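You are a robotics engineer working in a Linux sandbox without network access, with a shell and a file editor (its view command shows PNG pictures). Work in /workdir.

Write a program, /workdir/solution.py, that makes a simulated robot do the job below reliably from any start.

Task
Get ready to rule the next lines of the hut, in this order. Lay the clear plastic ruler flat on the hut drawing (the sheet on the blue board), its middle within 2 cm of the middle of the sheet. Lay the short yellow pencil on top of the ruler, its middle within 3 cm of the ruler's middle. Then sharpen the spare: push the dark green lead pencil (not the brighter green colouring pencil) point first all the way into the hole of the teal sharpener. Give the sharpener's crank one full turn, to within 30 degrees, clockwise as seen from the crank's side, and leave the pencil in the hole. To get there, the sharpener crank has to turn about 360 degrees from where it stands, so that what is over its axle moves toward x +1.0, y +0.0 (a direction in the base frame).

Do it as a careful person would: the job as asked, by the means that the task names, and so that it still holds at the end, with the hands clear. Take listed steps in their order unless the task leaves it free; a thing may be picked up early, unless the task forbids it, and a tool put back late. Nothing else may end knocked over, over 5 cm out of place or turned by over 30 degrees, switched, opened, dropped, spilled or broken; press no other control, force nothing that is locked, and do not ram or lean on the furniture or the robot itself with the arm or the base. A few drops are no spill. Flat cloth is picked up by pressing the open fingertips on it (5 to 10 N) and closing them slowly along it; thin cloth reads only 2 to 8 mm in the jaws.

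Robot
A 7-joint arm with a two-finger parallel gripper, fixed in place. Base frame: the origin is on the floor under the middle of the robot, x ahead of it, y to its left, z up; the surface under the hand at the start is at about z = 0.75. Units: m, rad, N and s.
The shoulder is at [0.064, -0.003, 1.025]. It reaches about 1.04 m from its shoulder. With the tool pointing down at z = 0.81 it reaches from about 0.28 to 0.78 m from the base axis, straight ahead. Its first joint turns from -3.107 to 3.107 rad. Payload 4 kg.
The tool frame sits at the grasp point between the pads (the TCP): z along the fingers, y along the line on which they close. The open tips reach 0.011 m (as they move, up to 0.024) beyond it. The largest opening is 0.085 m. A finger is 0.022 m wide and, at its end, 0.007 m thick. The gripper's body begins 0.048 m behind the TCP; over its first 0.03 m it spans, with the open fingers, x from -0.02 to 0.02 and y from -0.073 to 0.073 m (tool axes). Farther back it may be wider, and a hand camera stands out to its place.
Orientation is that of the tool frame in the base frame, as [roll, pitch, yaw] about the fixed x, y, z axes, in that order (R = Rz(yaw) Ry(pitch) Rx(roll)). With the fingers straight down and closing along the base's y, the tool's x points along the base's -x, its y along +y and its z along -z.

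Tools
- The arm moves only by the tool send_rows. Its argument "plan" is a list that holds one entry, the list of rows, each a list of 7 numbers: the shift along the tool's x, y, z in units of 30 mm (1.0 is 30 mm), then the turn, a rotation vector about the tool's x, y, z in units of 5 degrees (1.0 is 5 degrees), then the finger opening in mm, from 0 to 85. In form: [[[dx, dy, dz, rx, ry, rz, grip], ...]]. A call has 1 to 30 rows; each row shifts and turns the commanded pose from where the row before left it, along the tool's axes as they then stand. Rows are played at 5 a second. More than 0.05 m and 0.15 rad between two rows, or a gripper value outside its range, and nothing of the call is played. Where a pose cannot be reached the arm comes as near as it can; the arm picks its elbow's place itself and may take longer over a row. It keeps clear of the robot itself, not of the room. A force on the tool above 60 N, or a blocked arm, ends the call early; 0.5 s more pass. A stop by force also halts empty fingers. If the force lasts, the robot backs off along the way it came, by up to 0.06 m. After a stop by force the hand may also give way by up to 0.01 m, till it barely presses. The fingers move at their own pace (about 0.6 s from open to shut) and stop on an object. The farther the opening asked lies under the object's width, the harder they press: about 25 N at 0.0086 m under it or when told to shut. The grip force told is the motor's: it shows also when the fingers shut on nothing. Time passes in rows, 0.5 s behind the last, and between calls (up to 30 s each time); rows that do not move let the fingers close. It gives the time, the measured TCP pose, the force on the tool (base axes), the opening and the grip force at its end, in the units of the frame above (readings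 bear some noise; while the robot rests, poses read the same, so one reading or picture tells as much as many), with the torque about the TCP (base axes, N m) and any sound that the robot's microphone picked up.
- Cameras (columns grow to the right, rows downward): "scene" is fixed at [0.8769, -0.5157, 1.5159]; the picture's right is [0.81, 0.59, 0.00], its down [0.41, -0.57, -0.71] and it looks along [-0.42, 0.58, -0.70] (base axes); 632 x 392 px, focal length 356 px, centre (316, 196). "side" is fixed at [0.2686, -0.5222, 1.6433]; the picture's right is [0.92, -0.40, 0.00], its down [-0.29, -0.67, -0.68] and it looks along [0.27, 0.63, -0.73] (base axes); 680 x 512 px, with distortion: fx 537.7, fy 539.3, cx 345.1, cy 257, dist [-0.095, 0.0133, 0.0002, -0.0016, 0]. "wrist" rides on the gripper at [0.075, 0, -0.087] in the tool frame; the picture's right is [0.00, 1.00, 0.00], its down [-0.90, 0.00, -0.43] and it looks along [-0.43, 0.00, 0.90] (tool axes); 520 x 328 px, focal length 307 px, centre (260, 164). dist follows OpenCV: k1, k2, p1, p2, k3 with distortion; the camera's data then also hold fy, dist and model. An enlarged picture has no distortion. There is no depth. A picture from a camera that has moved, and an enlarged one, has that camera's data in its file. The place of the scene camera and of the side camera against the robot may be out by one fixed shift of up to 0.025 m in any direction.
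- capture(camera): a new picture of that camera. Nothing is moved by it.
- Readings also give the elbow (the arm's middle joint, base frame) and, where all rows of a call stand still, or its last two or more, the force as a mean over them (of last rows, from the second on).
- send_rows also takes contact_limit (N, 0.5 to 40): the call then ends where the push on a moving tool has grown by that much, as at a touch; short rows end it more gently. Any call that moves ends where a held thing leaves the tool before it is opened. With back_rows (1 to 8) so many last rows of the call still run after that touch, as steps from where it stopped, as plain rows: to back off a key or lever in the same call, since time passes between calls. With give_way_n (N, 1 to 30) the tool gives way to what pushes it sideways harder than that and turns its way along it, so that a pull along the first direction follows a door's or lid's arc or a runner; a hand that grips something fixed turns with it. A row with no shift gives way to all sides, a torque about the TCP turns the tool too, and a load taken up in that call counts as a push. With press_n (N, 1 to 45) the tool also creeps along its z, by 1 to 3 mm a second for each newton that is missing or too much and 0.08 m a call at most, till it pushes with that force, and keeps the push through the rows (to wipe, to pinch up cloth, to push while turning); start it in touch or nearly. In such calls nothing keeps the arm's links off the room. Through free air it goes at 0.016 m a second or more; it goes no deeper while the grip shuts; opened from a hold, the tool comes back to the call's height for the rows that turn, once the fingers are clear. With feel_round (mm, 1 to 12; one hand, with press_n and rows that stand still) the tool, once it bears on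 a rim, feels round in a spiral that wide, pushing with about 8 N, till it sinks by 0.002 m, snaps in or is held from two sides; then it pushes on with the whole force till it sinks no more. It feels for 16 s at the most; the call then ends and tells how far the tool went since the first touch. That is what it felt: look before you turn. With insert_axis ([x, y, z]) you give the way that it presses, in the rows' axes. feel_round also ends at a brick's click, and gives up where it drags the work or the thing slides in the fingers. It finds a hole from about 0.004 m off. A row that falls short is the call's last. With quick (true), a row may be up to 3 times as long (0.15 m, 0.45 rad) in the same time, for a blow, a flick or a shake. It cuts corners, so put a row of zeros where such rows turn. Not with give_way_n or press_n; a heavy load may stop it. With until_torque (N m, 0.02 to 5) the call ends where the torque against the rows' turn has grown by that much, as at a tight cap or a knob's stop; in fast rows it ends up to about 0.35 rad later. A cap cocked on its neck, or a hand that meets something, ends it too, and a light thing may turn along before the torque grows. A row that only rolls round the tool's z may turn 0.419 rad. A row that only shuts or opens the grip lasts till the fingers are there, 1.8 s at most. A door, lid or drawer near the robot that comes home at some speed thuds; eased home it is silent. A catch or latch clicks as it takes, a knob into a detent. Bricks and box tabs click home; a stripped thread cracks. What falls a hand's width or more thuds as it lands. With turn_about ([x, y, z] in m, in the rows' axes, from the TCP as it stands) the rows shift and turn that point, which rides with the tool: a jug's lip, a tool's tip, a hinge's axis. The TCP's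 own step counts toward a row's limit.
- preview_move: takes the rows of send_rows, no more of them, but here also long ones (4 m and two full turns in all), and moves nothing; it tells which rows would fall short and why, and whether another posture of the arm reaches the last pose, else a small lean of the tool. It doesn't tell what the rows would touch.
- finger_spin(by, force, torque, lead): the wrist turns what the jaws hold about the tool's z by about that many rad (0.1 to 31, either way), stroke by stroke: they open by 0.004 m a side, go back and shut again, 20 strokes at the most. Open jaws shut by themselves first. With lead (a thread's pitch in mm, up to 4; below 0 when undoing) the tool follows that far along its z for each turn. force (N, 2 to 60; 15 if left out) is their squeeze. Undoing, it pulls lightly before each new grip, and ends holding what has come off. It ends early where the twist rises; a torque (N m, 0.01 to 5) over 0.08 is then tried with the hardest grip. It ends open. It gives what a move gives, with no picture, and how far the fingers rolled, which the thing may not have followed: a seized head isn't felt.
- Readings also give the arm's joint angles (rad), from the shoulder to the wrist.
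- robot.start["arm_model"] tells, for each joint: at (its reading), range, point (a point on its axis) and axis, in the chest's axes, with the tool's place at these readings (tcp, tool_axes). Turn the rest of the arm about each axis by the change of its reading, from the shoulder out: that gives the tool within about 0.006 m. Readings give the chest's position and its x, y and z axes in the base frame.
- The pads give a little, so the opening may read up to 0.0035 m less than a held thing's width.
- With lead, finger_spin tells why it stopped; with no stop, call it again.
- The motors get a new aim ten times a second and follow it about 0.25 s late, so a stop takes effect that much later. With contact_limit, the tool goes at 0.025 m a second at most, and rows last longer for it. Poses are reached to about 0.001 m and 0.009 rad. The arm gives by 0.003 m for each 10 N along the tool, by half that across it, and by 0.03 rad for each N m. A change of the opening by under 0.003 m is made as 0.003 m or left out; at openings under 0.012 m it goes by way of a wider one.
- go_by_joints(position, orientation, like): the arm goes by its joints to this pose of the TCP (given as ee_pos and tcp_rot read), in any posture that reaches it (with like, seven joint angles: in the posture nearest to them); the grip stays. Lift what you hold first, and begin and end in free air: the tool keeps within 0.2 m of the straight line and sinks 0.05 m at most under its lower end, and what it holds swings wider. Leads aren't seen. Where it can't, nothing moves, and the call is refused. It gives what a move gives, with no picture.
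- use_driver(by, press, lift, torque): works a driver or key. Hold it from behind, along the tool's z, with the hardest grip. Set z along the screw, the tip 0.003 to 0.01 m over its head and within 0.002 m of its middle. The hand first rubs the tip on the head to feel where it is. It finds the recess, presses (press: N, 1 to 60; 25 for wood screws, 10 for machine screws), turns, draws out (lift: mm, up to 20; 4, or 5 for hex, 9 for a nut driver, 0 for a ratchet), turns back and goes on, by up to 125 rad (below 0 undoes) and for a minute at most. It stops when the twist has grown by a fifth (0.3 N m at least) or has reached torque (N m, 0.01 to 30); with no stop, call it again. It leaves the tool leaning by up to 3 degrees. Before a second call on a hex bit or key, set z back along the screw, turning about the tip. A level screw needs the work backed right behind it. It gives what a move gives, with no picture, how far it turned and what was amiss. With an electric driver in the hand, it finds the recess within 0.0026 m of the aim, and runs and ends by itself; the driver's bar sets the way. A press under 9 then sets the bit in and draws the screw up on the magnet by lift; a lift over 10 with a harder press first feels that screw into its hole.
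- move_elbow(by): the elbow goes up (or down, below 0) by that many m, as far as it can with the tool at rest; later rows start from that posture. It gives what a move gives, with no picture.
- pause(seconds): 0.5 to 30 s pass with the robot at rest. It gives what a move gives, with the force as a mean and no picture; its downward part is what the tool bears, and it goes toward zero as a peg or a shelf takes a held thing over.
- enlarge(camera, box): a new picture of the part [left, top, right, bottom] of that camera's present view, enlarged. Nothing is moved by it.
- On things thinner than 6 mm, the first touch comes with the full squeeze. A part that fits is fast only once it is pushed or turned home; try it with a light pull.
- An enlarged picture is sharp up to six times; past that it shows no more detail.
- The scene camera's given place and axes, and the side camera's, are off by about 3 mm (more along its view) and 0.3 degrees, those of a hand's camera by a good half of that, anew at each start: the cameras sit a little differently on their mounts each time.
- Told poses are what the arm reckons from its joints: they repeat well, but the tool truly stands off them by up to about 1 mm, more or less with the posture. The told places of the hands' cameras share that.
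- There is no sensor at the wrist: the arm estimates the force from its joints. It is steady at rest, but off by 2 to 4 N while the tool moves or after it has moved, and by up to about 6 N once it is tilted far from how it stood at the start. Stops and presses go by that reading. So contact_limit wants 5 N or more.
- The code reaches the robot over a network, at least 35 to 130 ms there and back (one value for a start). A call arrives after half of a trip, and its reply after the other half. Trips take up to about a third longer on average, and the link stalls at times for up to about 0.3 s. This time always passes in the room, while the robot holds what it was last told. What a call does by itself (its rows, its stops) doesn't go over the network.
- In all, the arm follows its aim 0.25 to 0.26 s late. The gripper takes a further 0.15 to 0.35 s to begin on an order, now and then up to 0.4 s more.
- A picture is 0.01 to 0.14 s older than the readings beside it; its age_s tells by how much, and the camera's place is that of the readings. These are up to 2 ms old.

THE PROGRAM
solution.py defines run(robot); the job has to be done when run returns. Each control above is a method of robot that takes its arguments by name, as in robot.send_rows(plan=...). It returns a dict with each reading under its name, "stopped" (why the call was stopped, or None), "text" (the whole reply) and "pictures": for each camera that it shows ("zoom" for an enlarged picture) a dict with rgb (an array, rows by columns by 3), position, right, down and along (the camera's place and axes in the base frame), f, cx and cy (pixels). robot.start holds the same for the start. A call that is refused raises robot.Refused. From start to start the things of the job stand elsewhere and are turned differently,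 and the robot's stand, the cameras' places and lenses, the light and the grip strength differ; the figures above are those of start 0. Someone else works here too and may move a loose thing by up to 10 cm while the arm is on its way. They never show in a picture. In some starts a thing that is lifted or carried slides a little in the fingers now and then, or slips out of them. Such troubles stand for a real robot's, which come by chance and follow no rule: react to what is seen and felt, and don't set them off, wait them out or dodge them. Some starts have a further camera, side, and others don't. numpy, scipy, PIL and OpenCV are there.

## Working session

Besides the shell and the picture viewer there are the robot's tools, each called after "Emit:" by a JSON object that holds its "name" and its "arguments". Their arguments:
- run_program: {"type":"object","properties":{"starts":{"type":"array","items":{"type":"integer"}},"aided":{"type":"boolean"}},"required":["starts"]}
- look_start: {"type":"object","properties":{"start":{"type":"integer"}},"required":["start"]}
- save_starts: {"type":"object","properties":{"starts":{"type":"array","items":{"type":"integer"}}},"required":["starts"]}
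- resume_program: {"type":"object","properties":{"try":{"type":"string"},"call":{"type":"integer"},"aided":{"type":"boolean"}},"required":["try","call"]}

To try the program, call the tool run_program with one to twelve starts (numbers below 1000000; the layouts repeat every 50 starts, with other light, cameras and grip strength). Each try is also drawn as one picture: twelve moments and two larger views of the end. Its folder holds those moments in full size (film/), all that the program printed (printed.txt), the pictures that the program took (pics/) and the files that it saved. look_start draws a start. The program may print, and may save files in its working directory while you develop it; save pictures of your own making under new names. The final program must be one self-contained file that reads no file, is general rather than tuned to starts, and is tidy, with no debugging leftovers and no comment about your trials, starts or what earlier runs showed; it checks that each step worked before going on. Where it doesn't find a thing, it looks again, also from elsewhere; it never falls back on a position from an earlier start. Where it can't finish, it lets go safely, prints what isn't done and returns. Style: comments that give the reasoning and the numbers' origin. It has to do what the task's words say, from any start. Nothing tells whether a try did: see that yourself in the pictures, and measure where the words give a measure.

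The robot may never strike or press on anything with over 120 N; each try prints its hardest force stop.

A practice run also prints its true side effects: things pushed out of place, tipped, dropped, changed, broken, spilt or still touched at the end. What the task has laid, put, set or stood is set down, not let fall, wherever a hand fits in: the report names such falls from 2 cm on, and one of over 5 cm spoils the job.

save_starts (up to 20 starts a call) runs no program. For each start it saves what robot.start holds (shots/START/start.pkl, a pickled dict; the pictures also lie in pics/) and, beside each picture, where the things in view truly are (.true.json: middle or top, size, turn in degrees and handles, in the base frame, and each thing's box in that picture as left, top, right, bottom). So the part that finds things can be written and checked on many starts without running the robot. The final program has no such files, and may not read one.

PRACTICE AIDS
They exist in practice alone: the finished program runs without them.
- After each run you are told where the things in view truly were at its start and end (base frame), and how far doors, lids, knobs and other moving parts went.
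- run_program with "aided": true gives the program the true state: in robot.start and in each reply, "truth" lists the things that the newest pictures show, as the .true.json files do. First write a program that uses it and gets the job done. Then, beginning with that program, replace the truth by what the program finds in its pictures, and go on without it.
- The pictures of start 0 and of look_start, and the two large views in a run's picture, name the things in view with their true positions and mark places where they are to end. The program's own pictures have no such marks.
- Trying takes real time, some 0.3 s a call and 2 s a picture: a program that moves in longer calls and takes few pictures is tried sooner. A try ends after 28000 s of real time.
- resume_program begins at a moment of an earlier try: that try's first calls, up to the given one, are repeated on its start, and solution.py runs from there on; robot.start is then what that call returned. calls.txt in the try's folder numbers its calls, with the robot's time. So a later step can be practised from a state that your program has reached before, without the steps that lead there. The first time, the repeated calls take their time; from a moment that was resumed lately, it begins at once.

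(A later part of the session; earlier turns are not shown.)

```bash
cd /workdir; ls; ls dev runs | head -80; wc -l dev/*.py; cat dev/lib.py
```

```text
dev
grid.py
last.sh
lay.py
lg.sh
mont.py
pics
pin.py
runs
shots
solution.py
start0
summ.py
tri.py
dev:
e1.py
e10.py
e11.py
e12.py
e2.py
e3.py
e4.py
e5.py
e6.py
e7.py
e8.py
e9.py
lib.py
per.py
pt.py

runs:
004_start0
005_start0
006_start0
007_start0
008_start0
009_start4
010_start4
011_start2
012_start0
013_start24
014_start1
014_start12
014_start19
014_start29
014_start37
014_start44
014_start46
014_start5
014_start6
014_start9
015_start19
015_start44
015_start6
016_start12
016_start19
016_start44
016_start6
017_start100
017_start101
017_start104
017_start109
017_start113
017_start124
017_start126
017_start132
017_start137
017_start138
017_start145
017_start146
   20 dev/e1.py
   18 dev/e10.py
   35 dev/e11.py
   26 dev/e12.py
   13 dev/e2.py
   33 dev/e3.py
   14 dev/e4.py
   18 dev/e5.py
   18 dev/e6.py
   22 dev/e7.py
   33 dev/e8.py
   76 dev/e9.py
  122 dev/lib.py
   57 dev/per.py
   18 dev/pt.py
  523 total
import numpy as np, cv2, pickle
from scipy.spatial.transform import Rotation as Rot
np.set_printoptions(precision=4,suppress=True,linewidth=160)
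UP=np.array([0,0,1.]); rad=np.radians
SH=np.array([0.06,0,1.025]); L=0.3095
def unit(v):
    v=np.asarray(v,float); return v/np.linalg.norm(v)
def dirn(a): return np.array([np.cos(a),np.sin(a),0.])
def wrap(a): return (a+np.pi)%(2*np.pi)-np.pi
def rot(h,t):
    return Rot.from_euler('z',h).as_matrix()@Rot.from_euler('y',-t).as_matrix()@np.diag([1.,-1,-1])
def azim(p): return np.arctan2(p[1]-SH[1],p[0]-SH[0])
class Arm:
    def __init__(s,robot):
        s.r=robot; s.take(robot.start); s.grip=min(85,s.w*1000); s.sync()
    def sync(s):
        s.cp,s.cR=s.p.copy(),s.R.copy()
        y=s.R[:,1]; h=np.arctan2(y[0],-y[1]); ref=s.q[6]+azim(s.p-L*s.R[:,2])
        s.h=ref+wrap(h-ref); s.t=np.arctan2(s.R[:,2]@dirn(s.h),-s.R[2,2])
    def take(s,o):
        s.o=o; s.p=np.array(o['ee_pos'],float); s.R=Rot.from_euler('xyz',o['tcp_rot']).as_matrix(); s.F=np.array(o['contact_force']); s.q=np.array(o['joint angles']); s.w=o['width']
        return o
    def rows(s,poses):
        p,R=s.cp,s.cR; out=[]
        for (p2,h,t,g) in poses:
            R2=rot(h,t)
            out.append([*map(float,R.T@(p2-p)/0.03),*map(float,Rot.from_matrix(R.T@R2).as_rotvec()/np.radians(5)),float(g)]); p,R=p2,R2
        return out
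    def line(s,p,h=None,t=None,grip=None,step=0.04,turn=0.13,arc=False):
        p=np.array(p,float); t=s.t if t is None else t
        if h is None: h=s.h
        else:
            ref=azim(p-L*rot(h,t)[:,2]); h=ref+wrap(h-ref)
        g=s.grip if grip is None else grip
        k=np.linspace(0,1,201); H=s.h+(h-s.h)*k; T=s.t+(t-s.t)*k; P=s.cp+np.outer(k,p-s.cp)
        if arc:
            lean=L*np.sin(T)[:,None]*np.stack([np.cos(H),np.sin(H),0*H],1); W=P-lean-SH
            r=np.hypot(W[[0,-1],0],W[[0,-1],1]); a=np.arctan2(W[[0,-1],1],W[[0,-1],0])
            r=r[0]+(r[1]-r[0])*k; a=a[0]+(a[1]-a[0])*k
            P[:,0]=SH[0]+r*np.cos(a)+lean[:,0]; P[:,1]=SH[1]+r*np.sin(a)+lean[:,1]
        d=np.linalg.norm(np.diff(P,axis=0),axis=1).max()*200
        n=max(1,int(np.ceil(max(d/step,np.hypot(h-s.h,t-s.t)/turn))))
        return [(np.array([np.interp(i/n,k,P[:,j]) for j in range(3)]),s.h+(h-s.h)*i/n,s.t+(t-s.t)*i/n,g) for i in range(1,n+1)]
    def fly(s,p,h,t,grip=None,tag=''):
        o=s.play(s.line(p,h,t,grip,arc=True),tag)
        if np.linalg.norm(s.p-p)>0.003:
            s.sync(); o=s.go(p,h,t,tag=tag+'!again')
        return o
    def settle(s,p,tol=0.0005):
        for i in range(3):
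            if np.linalg.norm(s.p-p)<tol: break
            s.cp=s.p.copy(); s.go(p,tag='settle')
    def touch(s,z,expect):
        p=s.cp.copy()
        for i in range(4):
            s.go([p[0],p[1],z],step=0.0015,contact_limit=5,tag='touch')
            if s.p[2]<expect+0.0008: break
    def play(s,poses,tag='',**kw):
        for i in range(0,len(poses),30):
            part=poses[i:i+30]
            o=s.take(s.r.send_rows(plan=[s.rows(part)],**kw))
            s.cp,s.h,s.t,s.grip=part[-1]; s.cR=rot(s.h,s.t)
            log(tag,'t',o['time_s'],'p',s.p,'err',((s.p-s.cp)*1000).round(1),'rot',np.degrees(Rot.from_matrix(s.R@s.cR.T).as_rotvec()).round(1),'F',s.F,'w',s.w,o['finger_force'],'q',s.q.round(2),'stop',(o['stopped'] or '')[:70],[ (k,o[k]) for k in o if k not in KN])
            s.watch(o)
            if o['stopped'] or any('reach' in k for k in o):
                s.sync(); break
        return o
    def go(s,p,h=None,t=None,grip=None,step=0.04,turn=0.13,tag='',**kw):
        return s.play(s.line(p,h,t,grip,step,turn),tag,**kw)
    seen={}
    def watch(s,o):
        for n in ('clear ruler','short yellow','green soft','drawing of'):
            t=truth(o,n)
            if t:
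                v=(t['centre'],t.get('yaw'),t.get('tilt'))
                if s.seen.get(n,v)!=v: log('     >>',n,v,'in tool',(s.R.T@(np.array(t['centre'])-s.p)*1000).round(0))
                s.seen[n]=v
    def setgrip(s,g,tag='',n=1,**kw):
        return s.play([(s.cp,s.h,s.t,g)]*n,tag,**kw)
    def cap(s,cam='wrist',name=None):
        o=s.r.capture(camera=cam); pic=o['pictures'][cam]; s.last=o
        if name: s.save(pic,name)
        return pic
    def zoom(s,cam,box,name=None):
        o=s.r.enlarge(camera=cam,box=[int(b) for b in box]); pic=o['pictures']['zoom']; s.last=o
        if name: s.save(pic,name)
        return pic
    def zat(s,cam,P,half,name):
        pic=s.r.start['pictures'][cam] if cam!='wrist' else s.cap()
        u,v=project(pic,P); return s.zoom(cam,[u-half*1.5,v-half,u+half*1.5,v+half],name)
    def save(s,pic,name):
        pic=dict(pic); pic['ee']=(s.p.copy(),s.R.copy()); pic['w']=s.w; pic['truth']=s.last.get('truth')
        pickle.dump(pic,open(name+'.pkl','wb')); cv2.imwrite(name+'.png',pic['rgb'][:,:,::-1])
KN=['stopped', 'text', 'time_s', 'ee_pos', 'tcp_rot', 'contact_force', 'ft_torque', 'width', 'finger_force', 'joint angles', 'elbow', "joints allow a turn about the tool's z of", 'chest position', 'chest axes', 'truth', 'pictures']
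def project(pic,P):
    d=np.asarray(P,float)-pic['position']; z=d@pic['along']
    return np.stack([pic['cx']+pic['f']*(d@pic['right'])/z,pic['cy']+pic.get('fy',pic['f'])*(d@pic['down'])/z],-1)
CAM=np.array([0.075,0,-0.087]); LOOK=unit([-0.43,0,0.9033])
def view(target,h,t,dist):
    R=rot(h,t); return np.array(target)-R@LOOK*dist-R@CAM
def truth(o,name):
    for x in o['truth']:
        if name in x['name']: return x

def log(*a):
    with open('log.txt','a') as f: print(*a,file=f)
def tipdrop(w,t):
    return np.interp(w,[0,8,16,28,40,60,85],[24,24,23.8,23.3,21.9,18.6,10.7])/1000*np.cos(t)+0.0115*abs(np.sin(t))
def tiplen(w): return np.interp(w,[0,8,16,28,40,60,85],[24,24,23.8,23.3,21.9,18.6,10.7])/1000
def tr(a,*names):
    for cam in ('scene',):
        a.cap(cam)
    for n in names: log('   TRUTH',truth(a.last,n))
def corner(t,w):
    return tiplen(w)*np.sin(t)-0.011*np.cos(t)*np.sign(t)

def margin(p,h,t):
    W=np.array(p)-L*rot(h,t)[:,2]; d=np.linalg.norm(W-SH)
    return min(d-0.255,0.724-d,(2.95-abs(wrap(h-azim(W))))*0.1)
def tcp_for(c,h,t,w,z):
    g=np.array(c)-dirn(h)*corner(t,w); g[2]=z+tipdrop(w,t); return g
def camat(c,h,t): return np.array(c)-rot(h,t)@CAM
```

```bash
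cd /workdir; cat dev/e9.py; cat dev/e11.py
```

```text
def run(robot):
    a=Arm(robot)
    T={n:truth(robot.start,n) for n in ['ruler','yellow','green soft','hole','crank','pad']}
    H=np.array(T['hole']['top']); ax=unit(T['crank']['axis']); hn=np.arctan2(ax[1],ax[0]); dx=dirn(hn-np.pi/2)
    S=np.array(T['pad']['top'])-0.005*dx+0.002*ax; D=H+0.049*ax; P=np.array(T['crank']['pivot'])
    def now(n):
        t=truth(a.o,n) or T[n]; T[n]=t; return np.array(t['centre']),rad(t['yaw'])
    def Z(name,box=(0,0,520,328)): a.zoom('wrist',box,name)
    # survey
    for i,y in enumerate((0.2,0.0,-0.2,-0.4,-0.6)):
        c=S-0.25*dx+y*ax; c[2]=1.19
        a.fly(camat(c,hn,rad(16)),hn,rad(16),grip=85,tag='survey'); Z(f'sv{i}',(92,0,428,212))
    C=(D+P)/2
    a.fly(camat(C+[0,0,0.26],azim(C),rad(16)),azim(C),rad(16),tag='top'); Z('sh0',(92,0,428,212))
    for i,(tg,h,t) in enumerate(((D,hn-0.6,-22),(D,hn+0.6,-22),(P,hn+np.pi,-15))):
        p=view(tg,h,rad(t),0.2); a.fly(p,h,rad(t),tag='shv'); Z(f'sh{i+1}',(130,75,390,239))
    a.go(a.cp+[0,0,0.05],tag='up')
    h=azim(S); c=S-0.22*dirn(h); c[2]=1.1
    a.fly(camat(c,h,rad(42)),h,rad(42),tag='sheetview'); Z('sheet0')
    # ruler
    c,y=now('ruler'); t=rad(8)
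    h=max((y,y+np.pi),key=lambda h:min(margin(tcp_for(c,h,t,28,0.75),h,t),0.02)-0.001*abs(wrap(h-azim(c))))
    held=False
    for k in range(5):
        c,y=now('ruler'); h=y+np.pi*round((h-y)/np.pi); g=tcp_for(c,h,t,28,0.75)
        a.fly(g+[0,0,0.065],h,t,grip=85,tag='rlook'); Z(f'ru{k}a')
        if np.linalg.norm(now('ruler')[0]-c)>0.003: continue
        a.go(g+[0,0,0.008],grip=50,step=0.02,tag='rlow'); Z(f'ru{k}b')
        if np.linalg.norm(now('ruler')[0]-c)>0.003: a.go(a.cp+[0,0,0.06]); continue
        a.setgrip(35); a.touch(g[2]-0.005,g[2]); a.setgrip(29.6,'pre'); a.go(a.cp-[0,0,0.0007],tag='press'); a.setgrip(26.4,'PINCH')
        a.go(a.cp+[0,0,0.012],step=0.003,tag='lift')
        if now('ruler')[0][2]>0.755: held=True; Z('ru_held'); break
        a.go(a.cp+[0,0,0.03],grip=40)
    if not held: return
    hs=azim(S); ts=next(rad(x) for x in range(8,40) if margin(tcp_for(S,hs,rad(x),28,0.763),hs,rad(x))>0)
    gs=tcp_for(S,hs,ts,28,0.763); up=0.012+0.079*np.sin(ts-t)
    a.go([a.cp[0],a.cp[1],g[2]+0.028],step=0.008,tag='lift2')
    mid=gs.copy(); mid[2]=a.cp[2]
    while margin(mid,hs,t)<0: mid-=0.01*dirn(hs)
    a.go(mid,hs,t,step=0.025,turn=0.1,tag='carry'); a.go(gs+[0,0,up],hs,ts,step=0.015,turn=0.05,tag='carry2'); Z('ru_over')
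    a.go(gs+[0,0,0.004],step=0.003,tag='lower'); a.touch(gs[2]-0.004,gs[2]); a.go([*a.cp[:2],a.p[2]+0.0015],tag='ease'); a.setgrip(34,'open'); a.go(a.cp+[0,0,0.01],step=0.005,tag='up'); a.go(a.cp+[0,0,0.06],grip=85,step=0.03,tag='up'); Z('ru_laid')
    # yellow
    for k in range(4):
        c,y=now('yellow'); Rc,Ry=now('ruler'); hs=Ry+np.pi*round((hs-Ry)/np.pi)
        t,h=next((rad(x),h) for x in range(0,45) for h in sorted((y,y+np.pi),key=lambda h:abs(wrap(h-azim(c)))) if margin(tcp_for(c,h,rad(x),8,0.75),h,rad(x))>0 and margin(tcp_for(Rc,hs,rad(x),8,0.78),hs,rad(x))>0)
        g=tcp_for(c,h,t,8,0.75)
        a.fly(g+[0,0,0.065],h,t,grip=85,tag='ylook'); Z(f'ye{k}a')
        if np.linalg.norm(now('yellow')[0]-c)>0.003: continue
        a.go(g+[0,0,0.008],grip=40,step=0.02,tag='ylow'); Z(f'ye{k}b')
        if np.linalg.norm(now('yellow')[0]-c)>0.003: a.go(a.cp+[0,0,0.06]); continue
        a.setgrip(20); a.touch(g[2]-0.005,g[2]); a.go(a.cp+[0,0,0.001]); a.setgrip(0,'close'); break
    a.go(a.cp+[0,0,0.028],step=0.008,tag='lift'); Z('ye_held')
    gs=tcp_for(Rc,hs,t,8,0.766); a.go([gs[0],gs[1],a.cp[2]],hs,t,step=0.025,turn=0.1,tag='carry'); Z('ye_over')
    a.touch(gs[2]-0.004,gs[2]+0.001); a.go([*a.cp[:2],a.p[2]+0.0005],tag='ease'); a.setgrip(15,'open'); a.go(a.cp+[0,0,0.012],step=0.005,tag='up'); a.go(a.cp+[0,0,0.06],grip=85,step=0.03,tag='up'); Z('ye_laid')
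    # green
    for k in range(4):
        c,h=now('green soft')
        t=next(rad(x) for x in (0,6,-6,12,-12,18,-18,24,0) if margin(tcp_for(c,h,rad(x),8,0.75),h,rad(x))>0 or x==24)
        g=tcp_for(c,h,t,8,0.75)
        a.fly(g+[0,0,0.075],h,t,grip=85,tag='glook'); Z(f'gr{k}a')
        if np.linalg.norm(now('green soft')[0]-c)>0.003: continue
        a.go(g+[0,0,0.008],grip=40,step=0.02,tag='glow'); Z(f'gr{k}b')
        if np.linalg.norm(now('green soft')[0]-c)>0.003: a.go(a.cp+[0,0,0.06]); continue
        a.setgrip(20); a.touch(g[2]-0.005,g[2]); a.go(a.cp+[0,0,0.001]); a.setgrip(0,'close'); break
    Z('gr_grip',(100,0,420,202)); off=a.p-np.array([c[0],c[1],0.7535]); off=np.array([off@dirn(h),off[2]])
    a.go(a.cp+[0,0,0.028],step=0.008,tag='lift'); Z('gr_held',(100,0,420,202))
    hi=hn+np.pi; pre=D+ax*(0.075+0.012)-ax*off[0]+UP*off[1]
    a.go([*(pre+0.02*ax)[:2],a.cp[2]],hi,t,step=0.025,turn=0.1,tag='carry'); a.go(pre+0.02*ax,step=0.02,tag='rise'); a.go(pre,step=0.01,tag='pre'); a.settle(pre); Z('gr_pre',(100,0,420,202))
    a.go(pre-ax*0.074,step=0.003,contact_limit=8,tag='INSERT'); Z('gr_in',(100,0,420,202))
    a.setgrip(16,'open'); a.go(a.cp+[0,0,0.03],step=0.01,tag='up'); a.go(a.cp+[0,0,0.06],grip=85,step=0.03,tag='up'); Z('gr_left')
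    k=np.array(T['crank']['handles'][0]); r=0.035; C=k+[0,0,r]-0.002*ax; side=np.cross(ax,UP)
    a.fly(C+[0,0,0.11],hi,0,grip=30,tag='overk'); a.go(C+[0,0,0.012-r],step=0.015,tag='downk'); a.setgrip(10,'close')
    for i in range(4):
        a.play([(C+[0,0,0.012]-r*(np.cos(x)*UP+np.sin(x)*side),a.h,0,10) for x in rad(np.arange(1,13)*7.5+90*i)],f'turn{i}')
    a.setgrip(30,'open'); a.go(a.cp+[0,0,0.12],step=0.02,grip=30,tag='up')
    a.fly(view(P,hi,rad(-15),0.2),hi,rad(-15),grip=85,tag='shv'); Z('sh_end',(130,75,390,239))
def run(robot):
    a=Arm(robot)
    T={n:truth(robot.start,n) for n in ['ruler','yellow','green soft','hole','crank','pad']}
    ax=unit(T['crank']['axis']); hn=np.arctan2(ax[1],ax[0]); dx=dirn(hn-np.pi/2)
    S=np.array(T['pad']['top'])-0.005*dx+0.002*ax; edge=np.array(T['pad']['top'])@dx-0.41
    def now(n):
        t=truth(a.o,n) or T[n]; T[n]=t; return np.array(t['centre']),rad(t['yaw'])
    def Z(name,box=(0,0,520,328)): a.zoom('wrist',box,name)
    for k in range(4):
        c,y=now('ruler'); h=y+np.pi*round((hn-np.pi/2-y)/np.pi); u=dirn(h); g=c+0.045*u; g[2]=0.752+0.024
        a.fly(g+[0,0,0.085],h,0,grip=85,tag='rlook'); Z(f'ru{k}a')
        if np.linalg.norm(now('ruler')[0]-c)>0.003: continue
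        a.go(g+[0,0,0.008],grip=8,step=0.02,tag='rlow'); Z(f'ru{k}b')
        if np.linalg.norm(now('ruler')[0]-c)>0.003: a.go(a.cp+[0,0,0.06]); continue
        break
    hs=azim(S); best=None
    for yy in np.arange(0.05,0.7,0.01):
        for td in range(-20,25,2):
            t=rad(td); cc=(edge+0.03)*dx+yy*ax
            if margin(tcp_for(cc-0.064*u,h,t,28,0.747),h,t)>0.005 and margin(tcp_for(S-0.064*dirn(hs),hs,t,28,0.763),hs,t)>0.003:
                cost=abs(yy-c@ax)+0.002*abs(td)
                if best is None or cost<best[0]: best=(cost,cc,t)
    _,cc,t=best; log('plan',c,cc,np.degrees(t))
    a.touch(g[2]-0.005,g[2]); d=cc-c; d[2]=0
    a.setgrip(8,'press',n=2,press_n=7); a.sync()
    a.go(a.cp+d,step=0.01,press_n=7,tag='DRAG'); a.sync(); Z('ru_dragged')
    a.go(a.cp+[0,0,0.02],step=0.01,tag='up')
    c,y=now('ruler'); h=y+np.pi*round((h-y)/np.pi); u=dirn(h)
    g=tcp_for(c-0.064*u,h,t,28,0.7465) if t else c-0.064*u+[0,0,0.7465+0.0233-0.751]
    a.fly(g+[0,0,0.07],h,t,grip=60,tag='overend'); Z('ru_end')
    a.go(g+[0,0,0.012],grip=40,step=0.02,tag='low'); a.go(g,step=0.003,contact_limit=5,tag='down'); a.setgrip(0,'CLOSE'); a.setgrip(0,'still',n=2)
    a.go(a.cp+[0,0,0.024],step=0.006,tag='lift'); Z('ru_held')
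    gs=g-c+S; gs=S+Rot.from_euler('z',hs-h).apply(g-c); gs[2]=a.cp[2]
    a.go(gs,hs,t,step=0.025,turn=0.1,tag='carry'); Z('ru_over')
    z=0.763+tipdrop(28,t); a.touch(z-0.004,z); a.go([*a.cp[:2],a.p[2]+0.001],tag='ease'); a.setgrip(36,'open'); a.go(a.cp+[0,0,0.01],step=0.005,tag='up'); a.go(a.cp+[0,0,0.06],grip=85,step=0.03,tag='up'); Z('ru_laid')
```

```bash
cd /workdir; cat dev/per.py; cat dev/pt.py; cat /tmp/fit.py; cat dev/e12.py
```

```text
import numpy as np, cv2
from scipy.optimize import least_squares, minimize
UP=np.array([0,0,1.]); rad=np.radians; DESK=0.75
def along(a): return np.array([np.cos(a),np.sin(a),0.])
def wrap(a): return (a+np.pi)%(2*np.pi)-np.pi
class Picture:
    def __init__(s,data,clear=None):
        s.rgb=data['rgb']; s.eye=np.array(data['position'],float)
        K=np.array([[data['f'],0,data['cx']-0.5],[0,data['f'],data['cy']-0.5],[0,0,1]])
        s.M=K@np.array([data['right'],data['down'],data['along']])
        s.log=np.log(s.rgb.astype(np.float32)+8)
        s.clear=np.ones(s.rgb.shape[:2],np.uint8) if clear is None else clear
    def project(s,P):
        q=(np.asarray(P)-s.eye)@s.M.T; return q[...,:2]/q[...,2:]
    def locate(s,px,z):
        px=np.asarray(px,float); d=np.concatenate([px,np.ones_like(px[...,:1])],-1)@np.linalg.inv(s.M).T
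        return s.eye+d*((z-s.eye[2])/d[...,2:])
    def plan(s,image,c,u,v,half,res):
        n=np.round(np.array(half)/res).astype(int); o=c-res*(n[0]*u+n[1]*v)
        H=s.M@np.stack([u*res,v*res,o-s.eye],1)
        return cv2.warpPerspective(image,H,tuple(int(x) for x in 2*n+1),flags=cv2.INTER_LINEAR|cv2.WARP_INVERSE_MAP),o

def shift(a,dx,dy): return np.roll(a,(-dy,-dx),(0,1))
def rim(img,ok,res,run):
    """Per pixel: how much a rim that runs along the rows stands out, for a body above and for one below it."""
    n=lambda m:int(round(m/res))
    sm=cv2.blur(img,(n(run)|1,1)); g=cv2.transform(sm,np.full((1,3),1/3))
    k=max(1,n(0.0008))
    sharp=np.abs(shift(g,0,k)-shift(g,0,-k))+np.abs(shift(g,0,k)+shift(g,0,-k)-2*g)
    sharp=np.log(cv2.blur(sharp,(1,2*k+1))+0.006)
    ok=cv2.erode(ok,np.ones((n(0.014)|1,n(run)|1),np.uint8),borderValue=0)
    out=[]
    for s in (1,-1):
        d=cv2.absdiff(shift(sm,0,s*n(0.0055)),shift(sm,0,-s*n(0.0055))); d=np.maximum(np.maximum(d[...,0],d[...,1]),d[...,2])
        ground=cv2.blur(sharp,(1,n(0.003)|1))
        out.append(np.clip(sharp-shift(ground,0,s*n(0.0055)),-1,3)*ok*np.clip(2-d/0.2,0,1))
    return out
def ruler_scores(pic,c,a,reach,res):
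    n=lambda m:int(round(m/res)); u,v=along(a),along(a+np.pi/2); half=(reach+0.095,reach+0.03)
    img,o=pic.plan(pic.log,c,u,v,half,res); ok,_=pic.plan(pic.clear,c,u,v,half,res)
    hi,lo=rim(img,ok,res,0.02)
    s1=shift(cv2.blur(np.minimum(hi,1.5),(n(0.135)|1,1)),0,n(0.0135)); s2=shift(cv2.blur(np.minimum(lo,1.5),(n(0.135)|1,1)),0,-n(0.0135))
    hi,lo=rim(cv2.transpose(img),cv2.transpose(ok),res,0.022)
    e1=shift(hi.T,n(0.077),0); e2=shift(lo.T,-n(0.077),0)
    sl=np.s_[n(0.03):-n(0.03),n(0.095):-n(0.095)]
    return np.stack([s1[sl],s2[sl],e1[sl],e2[sl]]),o+u*res*n(0.095)+v*res*n(0.03),u,v
def combine(s): return 3*np.minimum(s[0],s[1])+0.5*(s[0]+s[1])+0.5*(s[2]+s[3])
def ruler_search(pic,c,angles,reach,res):
    best=None
    for a in angles:
        s,o,u,v=ruler_scores(pic,c,a,reach,res); t=combine(s); j,i=np.unravel_index(t.argmax(),t.shape)
        if best is None or t[j,i]>best[0]: best=(t[j,i],o+res*(i*u+j*v),a,s[:,j,i])
    return best

def teal(pic):
    r,g,b=cv2.split(cv2.GaussianBlur(pic.rgb.astype(np.float32),(0,0),0.7))
    return (np.minimum(g,b)-r)/(g+b+30), (g-b)/(g+b+30)
import pickle,glob,numpy as np,cv2,sys
np.set_printoptions(precision=4,suppress=True,linewidth=170)
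def L(f): return pickle.load(open(f,'rb'))
def tru(p,n):
    for x in p['truth'] or []:
        if n in x['name']: return x
def dirn(a): return np.array([np.cos(a),np.sin(a),0.])
def rect(pic,c,a,l,w,res):
    u,v=dirn(a),dirn(a-np.pi/2); o=np.array(c)-u*l/2-v*w/2-pic['position']
    K=np.array([[pic['f'],0,pic['cx']-.5],[0,pic['f'],pic['cy']-.5],[0,0,1]])@np.array([pic['right'],pic['down'],pic['along']])
    H=K@np.stack([u*res,v*res,o],1)
    return cv2.warpPerspective(pic['rgb'],H,(int(l/res)+1,int(w/res)+1),flags=cv2.INTER_LINEAR|cv2.WARP_INVERSE_MAP)
def sheet(ims,cols,f='/tmp/m.png'):
    h=max(i.shape[0] for i in ims)+2;w=max(i.shape[1] for i in ims)+2; M=np.zeros(((len(ims)+cols-1)//cols*h,cols*w,3),np.uint8)
    for k,i in enumerate(ims):
        if i.ndim==2: i=np.dstack([i]*3)
        M[k//cols*h:k//cols*h+i.shape[0],k%cols*w:k%cols*w+i.shape[1]]=i
    cv2.imwrite(f,M[:,:,::-1]); print(M.shape)
import sys,time; sys.path.insert(0,'dev')
from pt import *
from per import *
from scipy.spatial.transform import Rotation as Rot
TH=np.linspace(0,2*np.pi,48,endpoint=False); DIRS=np.stack([np.cos(TH),np.sin(TH)])
def blobs(p):
    t,h=teal(p); m=((t>0.05)&(abs(h)<0.12)).astype(np.uint8); m=cv2.morphologyEx(m,cv2.MORPH_OPEN,np.ones((3,3),np.uint8))
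    cs,hi=cv2.findContours(m,cv2.RETR_CCOMP,cv2.CHAIN_APPROX_NONE)
    k=max(range(len(cs)),key=lambda i:cv2.contourArea(cs[i]))
    holes=[cs[i][:,0] for i in range(len(cs)) if hi[0,i,3]==k and cv2.contourArea(cs[i])>500]
    return cs[k][:,0],holes
def ring(a,r): 
    t=np.linspace(0,2*np.pi,72,endpoint=False); return np.stack([a+0*t,r*np.cos(t),r*np.sin(t)],1)
def model(d):
    R,f,b,c,w,f2,b2,r1,r2,c1=d/1000
    body=np.vstack([ring(-f,R-c),ring(-f-c,R),ring(-b+c,R),ring(-b,R-c),[[x,y,-0.074] for x in(-f2,-b2) for y in (-w,w)]])
    return body,np.vstack([ring(0,r1),ring(-c1,r2)])
data=[]
for d in sorted(glob.glob('runs/017*')):
    raw=[L(d+f'/sh{i}.pkl') for i in range(3)]; ps=[Picture(r) for r in raw]; k=tru(raw[2],'crank'); ax=np.array(k['axis']); ax/=np.linalg.norm(ax); D=np.array(k['pivot'])+0.080*ax
    bl=[blobs(p) for p in ps]; disc=min(bl[1][1],key=lambda h:np.linalg.norm(h.mean(0)-ps[1].project(D)))
    data.append((d,ps,[r['ee'][1] for r in raw],D,np.arctan2(ax[1],ax[0]),[(b[0]@DIRS).max(0) for b in bl],(disc@DIRS).max(0)))
def res(dims,e,pose,cam):
    d,ps,Rs,D,a,sup,ds=e; body,disc=model(dims); a=a+pose[3]; B=np.array([along(a),along(a+np.pi/2),UP]); out=[]
    for i,p in enumerate(ps):
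        def pr(X):
            X=D+pose[:3]/1000+X@B-Rs[i]@cam[:3]/1000
            if len(cam)>3: X=p.eye+(X-p.eye)@Rot.from_rotvec(Rs[i]@rad(cam[3:])).as_matrix()
            return (p.project(X)@DIRS).max(0)
        out.append(pr(body)-sup[i])
        if i==1: out.append(pr(disc)-ds)
    return np.concatenate(out)
if __name__=='__main__':
    d0=np.array([32.5,8,75,2,31,8,75,17,20,2.]); n=len(data)
    def F(x): return np.concatenate([np.r_[res(x[:10],e,np.zeros(4),x[10+6*i:16+6*i]),x[10+6*i:16+6*i]/[1.7,1.7,1.7,.17,.17,.17]] for i,e in enumerate(data)])
    r=least_squares(F,np.r_[d0,np.zeros(6*n)],loss='soft_l1',max_nfev=25); dims=r.x[:10]; print(dims.round(2)); print(r.x[10:].reshape(-1,6).round(2)); np.save('/tmp/dims.npy',dims)
    print('mean res',r.fun.reshape(n,-1)[:,:192].mean(0).reshape(4,48)[:,::2].round(1))
    for e in data:
        f=lambda x:np.r_[res(dims,e,np.r_[x[:2],0,x[2]],x[3:]),x[3:]/[1.7,1.7,1.7,.17,.17,.17][:len(x)-3]*2]
        a=least_squares(f,np.zeros(6),loss='soft_l1'); b=least_squares(f,np.zeros(9),loss='soft_l1')
        print(e[0][-3:],a.x[:2].round(1),np.degrees(a.x[2]).round(2),a.x[3:].round(1),round(np.abs(a.fun).mean(),2),'|',b.x[:2].round(1),np.degrees(b.x[2]).round(2),b.x[3:].round(2),round(np.abs(b.fun).mean(),2))
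BOX=(92,0,428,212); AIM=unit([-0.43,0,0.9033])*307.4+unit([0.9033,0,0.43])*58; AIM=unit(AIM)
def aim(P,h,t,d):
    R=rot(h,t); return np.array(P)-R@AIM*d-R@CAM
def run(robot):
    a=Arm(robot)
    T={n:truth(robot.start,n) for n in ['ruler','yellow','green soft','hole','crank','pad']}
    H=np.array(T['hole']['top']); ax=unit(T['crank']['axis']); hn=np.arctan2(ax[1],ax[0]); dx=dirn(hn-np.pi/2)
    S=np.array(T['pad']['top'])-0.005*dx+0.002*ax; D=H+0.049*ax; P=np.array(T['crank']['pivot'])
    def now(n):
        t=truth(a.o,n) or T[n]; T[n]=t; return np.array(t['centre']),rad(t['yaw'])
    def Z(name,box=BOX): a.zoom('wrist',box,name)
    a.last=robot.start
    for nm,azs,t in (('A',(-40,-10,20,50,80),14),('B',(84,56,28,0,-28,-56),43)):
        for i,az in enumerate(azs):
            h=rad(az); c=SH+0.38*dirn(h); c[2]=1.22
            a.fly(camat(c,h,rad(t)),h,rad(t),grip=85,tag='survey'); Z(f'{nm}{i}')
    C=(D+P)/2; C[2]=0.80; C[:2]+=np.random.randn(2)*0.008
    a.fly(aim(C,azim(C),rad(15),0.28),azim(C),rad(15),tag='top'); Z('sh0')
    for i,h in enumerate((hn,hn+np.pi)):
        a.fly(aim(C,h,rad(-25),0.26),h,rad(-25),tag='shv'); Z(f'sh{i+1}')
    def look(P,h,d,name):
        t,h=min(((rad(x),hh) for x in range(-20,56,4) for hh in h),key=lambda th:abs(th[0]-rad(15))+100*max(0,0.005-margin(aim(P,th[1],th[0],d),th[1],th[0])))
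        a.fly(aim(P,h,t,d),h,t,tag='look'); Z(name)
    for n,nm in (('green soft','gr'),('ruler','ru'),('yellow','ye')):
        c,y=now(n); look(c+np.r_[np.random.randn(2)*0.005,0],[azim(c)],0.30,nm)
    h=azim(S); t=rad(50); a.fly(aim(S,h,t,0.5),h,t,tag='sheet'); Z('sheet',(0,0,520,328))
```

```bash
cd /workdir; cat grid.py lg.sh lay.py; python lay.py | head -60; ls runs/017_start100 runs/014_start6 start0/pics
```

```text
import sys,cv2,numpy as np
cols=int(sys.argv[1]); sc=float(sys.argv[2]); fs=sys.argv[3:]
ims=[]
for f in fs:
    im=cv2.imread(f)
    if sc!=1: im=cv2.resize(im,None,fx=sc,fy=sc,interpolation=cv2.INTER_CUBIC if sc>1 else cv2.INTER_AREA)
    cv2.putText(im,'/'.join(f.split('/')[-2:])[-30:],(5,15),0,0.45,(0,255,255),1); ims.append(im)
h=max(i.shape[0] for i in ims);w=max(i.shape[1] for i in ims)
rows=(len(ims)+cols-1)//cols
M=np.zeros((rows*h,cols*w,3),np.uint8)
for k,i in enumerate(ims): M[k//cols*h:k//cols*h+i.shape[0],k%cols*w:k%cols*w+i.shape[1]]=i
cv2.imwrite('/tmp/m.png',M); print(M.shape)
#!/bin/bash
sed -E "s/ q \[[^]]*\]//; s/rot \[[^]]*\]//; s/stop  \[\]//; s/\[\('mean force.*//; s/stopped in row ([0-9]+): (.{25}).*/S\1 \2/; s/ +/ /g" $1/log.txt | cut -c1-150
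import json,pickle,glob,os,numpy as np
def layout(s):
    th={}
    for f in glob.glob(f'shots/{s}/pics/*.true.json'):
        for t in json.load(open(f))['things']: th.setdefault(t['name'],t)
    return th
def get(th,n):
    for k,t in th.items():
        if n in k: return t
if __name__=='__main__':
    print(list(layout(0)))
    for s in range(50):
        th=layout(s); ax=np.array(get(th,'crank')['axis']); dx=np.array([ax[1],-ax[0],0]); P=np.array(get(th,'pad')['top'])
        o=f'{s:2d} pad {P[:2]} '
        for n in ('clear ruler','short yellow','green soft','hole'):
            t=get(th,n)
            if not t: o+=' | none'; continue
            c=np.array(t.get('centre',t.get('top')))-P
            o+=f" | {n[:6]} {c@dx:6.3f} {c@ax:6.3f} {t.get('yaw') or 0:5.0f}"
        print(o)
['clear ruler', 'green writing pad', 'short yellow pencil', 'green soft lead pencil', 'hole of the pencil sharpener', 'sharpener crank']
 0 pad [0.66  0.498]  | clear  -0.227 -0.342     0 | short  -0.284  0.163   -90 | green  -0.318 -0.541   -87 | hole -0.010 -0.694   -90
 1 pad [0.61  0.548]  | clear  -0.345 -0.387     0 | short  -0.129 -0.016   -90 | green  -0.189 -0.564    83 | hole -0.010 -0.694   -90
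 2 pad [0.66  0.548]  | clear  -0.261 -0.366     0 | short  -0.283 -0.024   -90 | green  -0.205 -0.626   104 | hole -0.010 -0.694   -90
 3 pad [0.61  0.548]  | clear  -0.254 -0.203     0 | short  -0.340 -0.037   -90 | green  -0.099 -0.382   -53 | hole -0.010 -0.694   -90
 4 pad [0.66  0.548]  | clear  -0.205 -0.125     0 | short  -0.404 -0.127   -90 | green  -0.353 -0.442     2 | hole -0.010 -0.694   -90
 5 pad [0.61  0.448]  | clear  -0.320 -0.324     0 | short  -0.327  0.133   -90 | green  -0.143 -0.438    19 | hole -0.010 -0.694   -90
 6 pad [0.61  0.398]  | clear  -0.268  0.019     0 | short  -0.374  0.132   -90 | green  -0.265 -0.641  -135 | hole -0.010 -0.694   -90
 7 pad [0.66  0.548]  | clear  -0.223 -0.229     0 | short  -0.347  0.030   -90 | green  -0.352 -0.445  -134 | hole -0.010 -0.694   -90
 8 pad [0.66  0.548]  | clear  -0.292 -0.342     0 | short  -0.166 -0.230   -90 | green  -0.232 -0.494  -142 | hole -0.010 -0.694   -90
 9 pad [ 0.924 -0.008]  | clear  -0.336 -0.238   -45 | short  -0.304  0.011  -135 | green  -0.200 -0.485  -126 | hole -0.009 -0.697  -135
10 pad [0.61  0.498]  | clear  -0.222 -0.115     0 | short  -0.304 -0.203   -90 | green  -0.277 -0.514    63 | hole -0.010 -0.694   -90
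11 pad [0.66  0.548]  | clear  -0.194 -0.206     0 | short  -0.372  0.006   -90 | green  -0.322 -0.477    81 | hole -0.010 -0.694   -90
12 pad [ 0.924 -0.008]  | clear  -0.207 -0.246   -45 | short  -0.215  0.138  -135 | green  -0.250 -0.470   137 | hole -0.009 -0.697  -135
13 pad [0.66  0.548]  | clear  -0.349 -0.152     0 | short  -0.376 -0.048   -90 | green  -0.194 -0.228    68 | hole -0.010 -0.694   -90
14 pad [0.66  0.548]  | clear  -0.292 -0.178     0 | short  -0.262  0.032   -90 | green  -0.260 -0.358   -18 | hole -0.010 -0.694   -90
15 pad [0.66  0.498]  | clear  -0.237 -0.120     0 | short  -0.390  0.130   -90 | green  -0.179 -0.407  -114 | hole -0.010 -0.694   -90
16 pad [0.61  0.398]  | clear  -0.289 -0.329     0 | short  -0.321  0.162   -90 | green  -0.152 -0.353   -61 | hole -0.010 -0.694   -90
17 pad [0.61  0.448]  | clear  -0.306 -0.360     0 | short  -0.206  0.103   -90 | green  -0.185 -0.632   -94 | hole -0.010 -0.694   -90
18 pad [0.61  0.498]  | clear  -0.220 -0.041     0 | short  -0.347  0.158   -90 | green  -0.185 -0.328    19 | hole -0.010 -0.694   -90
19 pad [0.61  0.548]  | clear  -0.351  0.051     0 | short  -0.166 -0.084   -90 | green  -0.286 -0.478    76 | hole -0.010 -0.694   -90
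20 pad [0.66  0.548]  | clear  -0.285  0.079     0 | short  -0.203 -0.196   -90 | green  -0.291 -0.494    72 | hole -0.010 -0.694   -90
21 pad [0.66  0.498]  | clear  -0.347 -0.326     0 | short  -0.308 -0.008   -90 | green  -0.231 -0.621   161 | hole -0.010 -0.694   -90
22 pad [0.61  0.498]  | clear  -0.197 -0.248     0 | short  -0.385  0.002   -90 | green  -0.208 -0.646    49 | hole -0.010 -0.694   -90
23 pad [0.66  0.548]  | clear  -0.191 -0.359     0 | short  -0.306 -0.088   -90 | green  -0.355 -0.545     1 | hole -0.010 -0.694   -90
24 pad [0.66  0.648]  | clear  -0.215 -0.314     0 | short  -0.306 -0.004   -90 | green  -0.377 -0.327   121 | hole -0.010 -0.694   -90
25 pad [0.61  0.498]  | clear  -0.344 -0.001     0 | short  -0.258  0.075   -90 | green  -0.292 -0.432   -98 | hole -0.010 -0.694   -90
26 pad [0.66  0.548]  | clear  -0.257  0.036     0 | short  -0.253 -0.219   -90 | green  -0.177 -0.203  -111 | hole -0.010 -0.694   -90
27 pad [0.61  0.548]  | clear  -0.274 -0.138     0 | short  -0.240  0.085   -90 | green  -0.296 -0.551  -165 | hole -0.010 -0.694   -90
28 pad [0.61  0.398]  | clear  -0.193 -0.223     0 | short  -0.213 -0.101   -90 | green  -0.307 -0.521   -27 | hole -0.010 -0.694   -90
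29 pad [0.61  0.548]  | clear  -0.349 -0.104     0 | short  -0.175  0.219   -90 | green  -0.190 -0.293    65 | hole -0.010 -0.694   -90
30 pad [0.61  0.398]  | clear  -0.185 -0.328     0 | short  -0.308 -0.079   -90 | green  -0.260 -0.421    31 | hole -0.010 -0.694   -90
31 pad [0.61  0.498]  | clear  -0.227 -0.148     0 | short  -0.335  0.212   -90 | green  -0.318 -0.307  -110 | hole -0.010 -0.694   -90
32 pad [0.61  0.498]  | clear  -0.133 -0.199     0 | short  -0.225  0.250   -90 | green  -0.207 -0.285    40 | hole -0.010 -0.694   -90
33 pad [0.61  0.448]  | clear  -0.241 -0.282     0 | short  -0.361  0.046   -90 | green  -0.275 -0.617   155 | hole -0.010 -0.694   -90
34 pad [0.66  0.548]  | clear  -0.355 -0.292     0 | short  -0.202  0.198   -90 | green  -0.223 -0.309    85 | hole -0.010 -0.694   -90
35 pad [0.61  0.498]  | clear  -0.254 -0.272     0 | short  -0.147 -0.026   -90 | green  -0.118 -0.387    68 | hole -0.010 -0.694   -90
36 pad [0.61  0.498]  | clear  -0.242 -0.288     0 | short  -0.208  0.051   -90 | green  -0.319 -0.520  -110 | hole -0.010 -0.694   -90
37 pad [0.61  0.498]  | clear  -0.335 -0.228     0 | short  -0.404  0.007   -90 | green  -0.259 -0.634   -25 | hole -0.010 -0.694   -90
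38 pad [ 0.924 -0.008]  | clear  -0.329 -0.269   -45 | short  -0.173 -0.163  -135 | green  -0.334 -0.520   -53 | hole -0.009 -0.697  -135
39 pad [0.61  0.548]  | clear  -0.211 -0.094     0 | short  -0.384  0.189   -90 | green  -0.193 -0.607  -154 | hole -0.010 -0.694   -90
40 pad [0.61  0.498]  | clear  -0.298 -0.342     0 | short  -0.395  0.030   -90 | green  -0.309 -0.472   147 | hole -0.010 -0.694   -90
41 pad [0.66  0.648]  | clear  -0.213 -0.075     0 | short  -0.188  0.006   -90 | green  -0.275 -0.387  -167 | hole -0.010 -0.694   -90
42 pad [0.61  0.498]  | clear  -0.219 -0.222     0 | short  -0.352  0.029   -90 | green  -0.197 -0.338    85 | hole -0.010 -0.694   -90
43 pad [0.61  0.398]  | clear  -0.306 -0.013     0 | short  -0.240  0.188   -90 | green  -0.310 -0.597  -114 | hole -0.010 -0.694   -90
44 pad [0.61  0.398]  | clear  -0.325 -0.227     0 | short  -0.217 -0.062   -90 | green  -0.352 -0.507   -42 | hole -0.010 -0.694   -90
45 pad [0.66  0.548]  | clear  -0.323 -0.270     0 | short  -0.133 -0.023   -90 | green  -0.194 -0.154   -98 | hole -0.010 -0.694   -90
46 pad [0.61  0.498]  | clear  -0.100 -0.186     0 | short  -0.197 -0.045   -90 | green  -0.374 -0.363   -78 | hole -0.010 -0.694   -90
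47 pad [0.66  0.548]  | clear  -0.294 -0.217     0 | short  -0.152 -0.180   -90 | green  -0.195 -0.640    68 | hole -0.010 -0.694   -90
48 pad [0.66  0.648]  | clear  -0.199 -0.202     0 | short  -0.270  0.082   -90 | green  -0.159 -0.477   170 | hole -0.010 -0.694   -90
49 pad [0.61  0.498]  | clear  -0.339 -0.332     0 | short  -0.335  0.075   -90 | green  -0.259 -0.470   102 | hole -0.010 -0.694   -90
runs/014_start6:
calls.txt
film
film.png
log.txt
pics
printed.txt
ru0a.pkl
ru0a.png
ru0b.pkl
ru0b.png
ru1a.pkl
ru1a.png
ru1b.pkl
ru1b.png
ru2a.pkl
ru2a.png
ru2b.pkl
ru2b.png
ru3a.pkl
ru3a.png
ru3b.pkl
ru3b.png
ru4a.pkl
ru4a.png
ru4b.pkl
ru4b.png
sh0.pkl
sh0.png
sh1.pkl
sh1.png
sh2.pkl
sh2.png
sh3.pkl
sh3.png
sheet0.pkl
sheet0.png
solution.py
sv0.pkl
sv0.png
sv1.pkl
sv1.png
sv2.pkl
sv2.png
sv3.pkl
sv3.png
sv4.pkl
sv4.png

runs/017_start100:
A0.pkl
A0.png
A1.pkl
A1.png
A2.pkl
A2.png
A3.pkl
A3.png
A4.pkl
A4.png
B0.pkl
B0.png
B1.pkl
B1.png
B2.pkl
B2.png
B3.pkl
B3.png
B4.pkl
B4.png
B5.pkl
B5.png
calls.txt
film
film.png
gr.pkl
gr.png
log.txt
pics
printed.txt
ru.pkl
ru.png
sh0.pkl
sh0.png
sh1.pkl
sh1.png
sh2.pkl
sh2.png
sheet.pkl
sheet.png
solution.py
ye.pkl
ye.png

start0/pics:
000_scene.json
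000_scene.png
000_side.json
000_side.png
000_wrist.json
000_wrist.png
```

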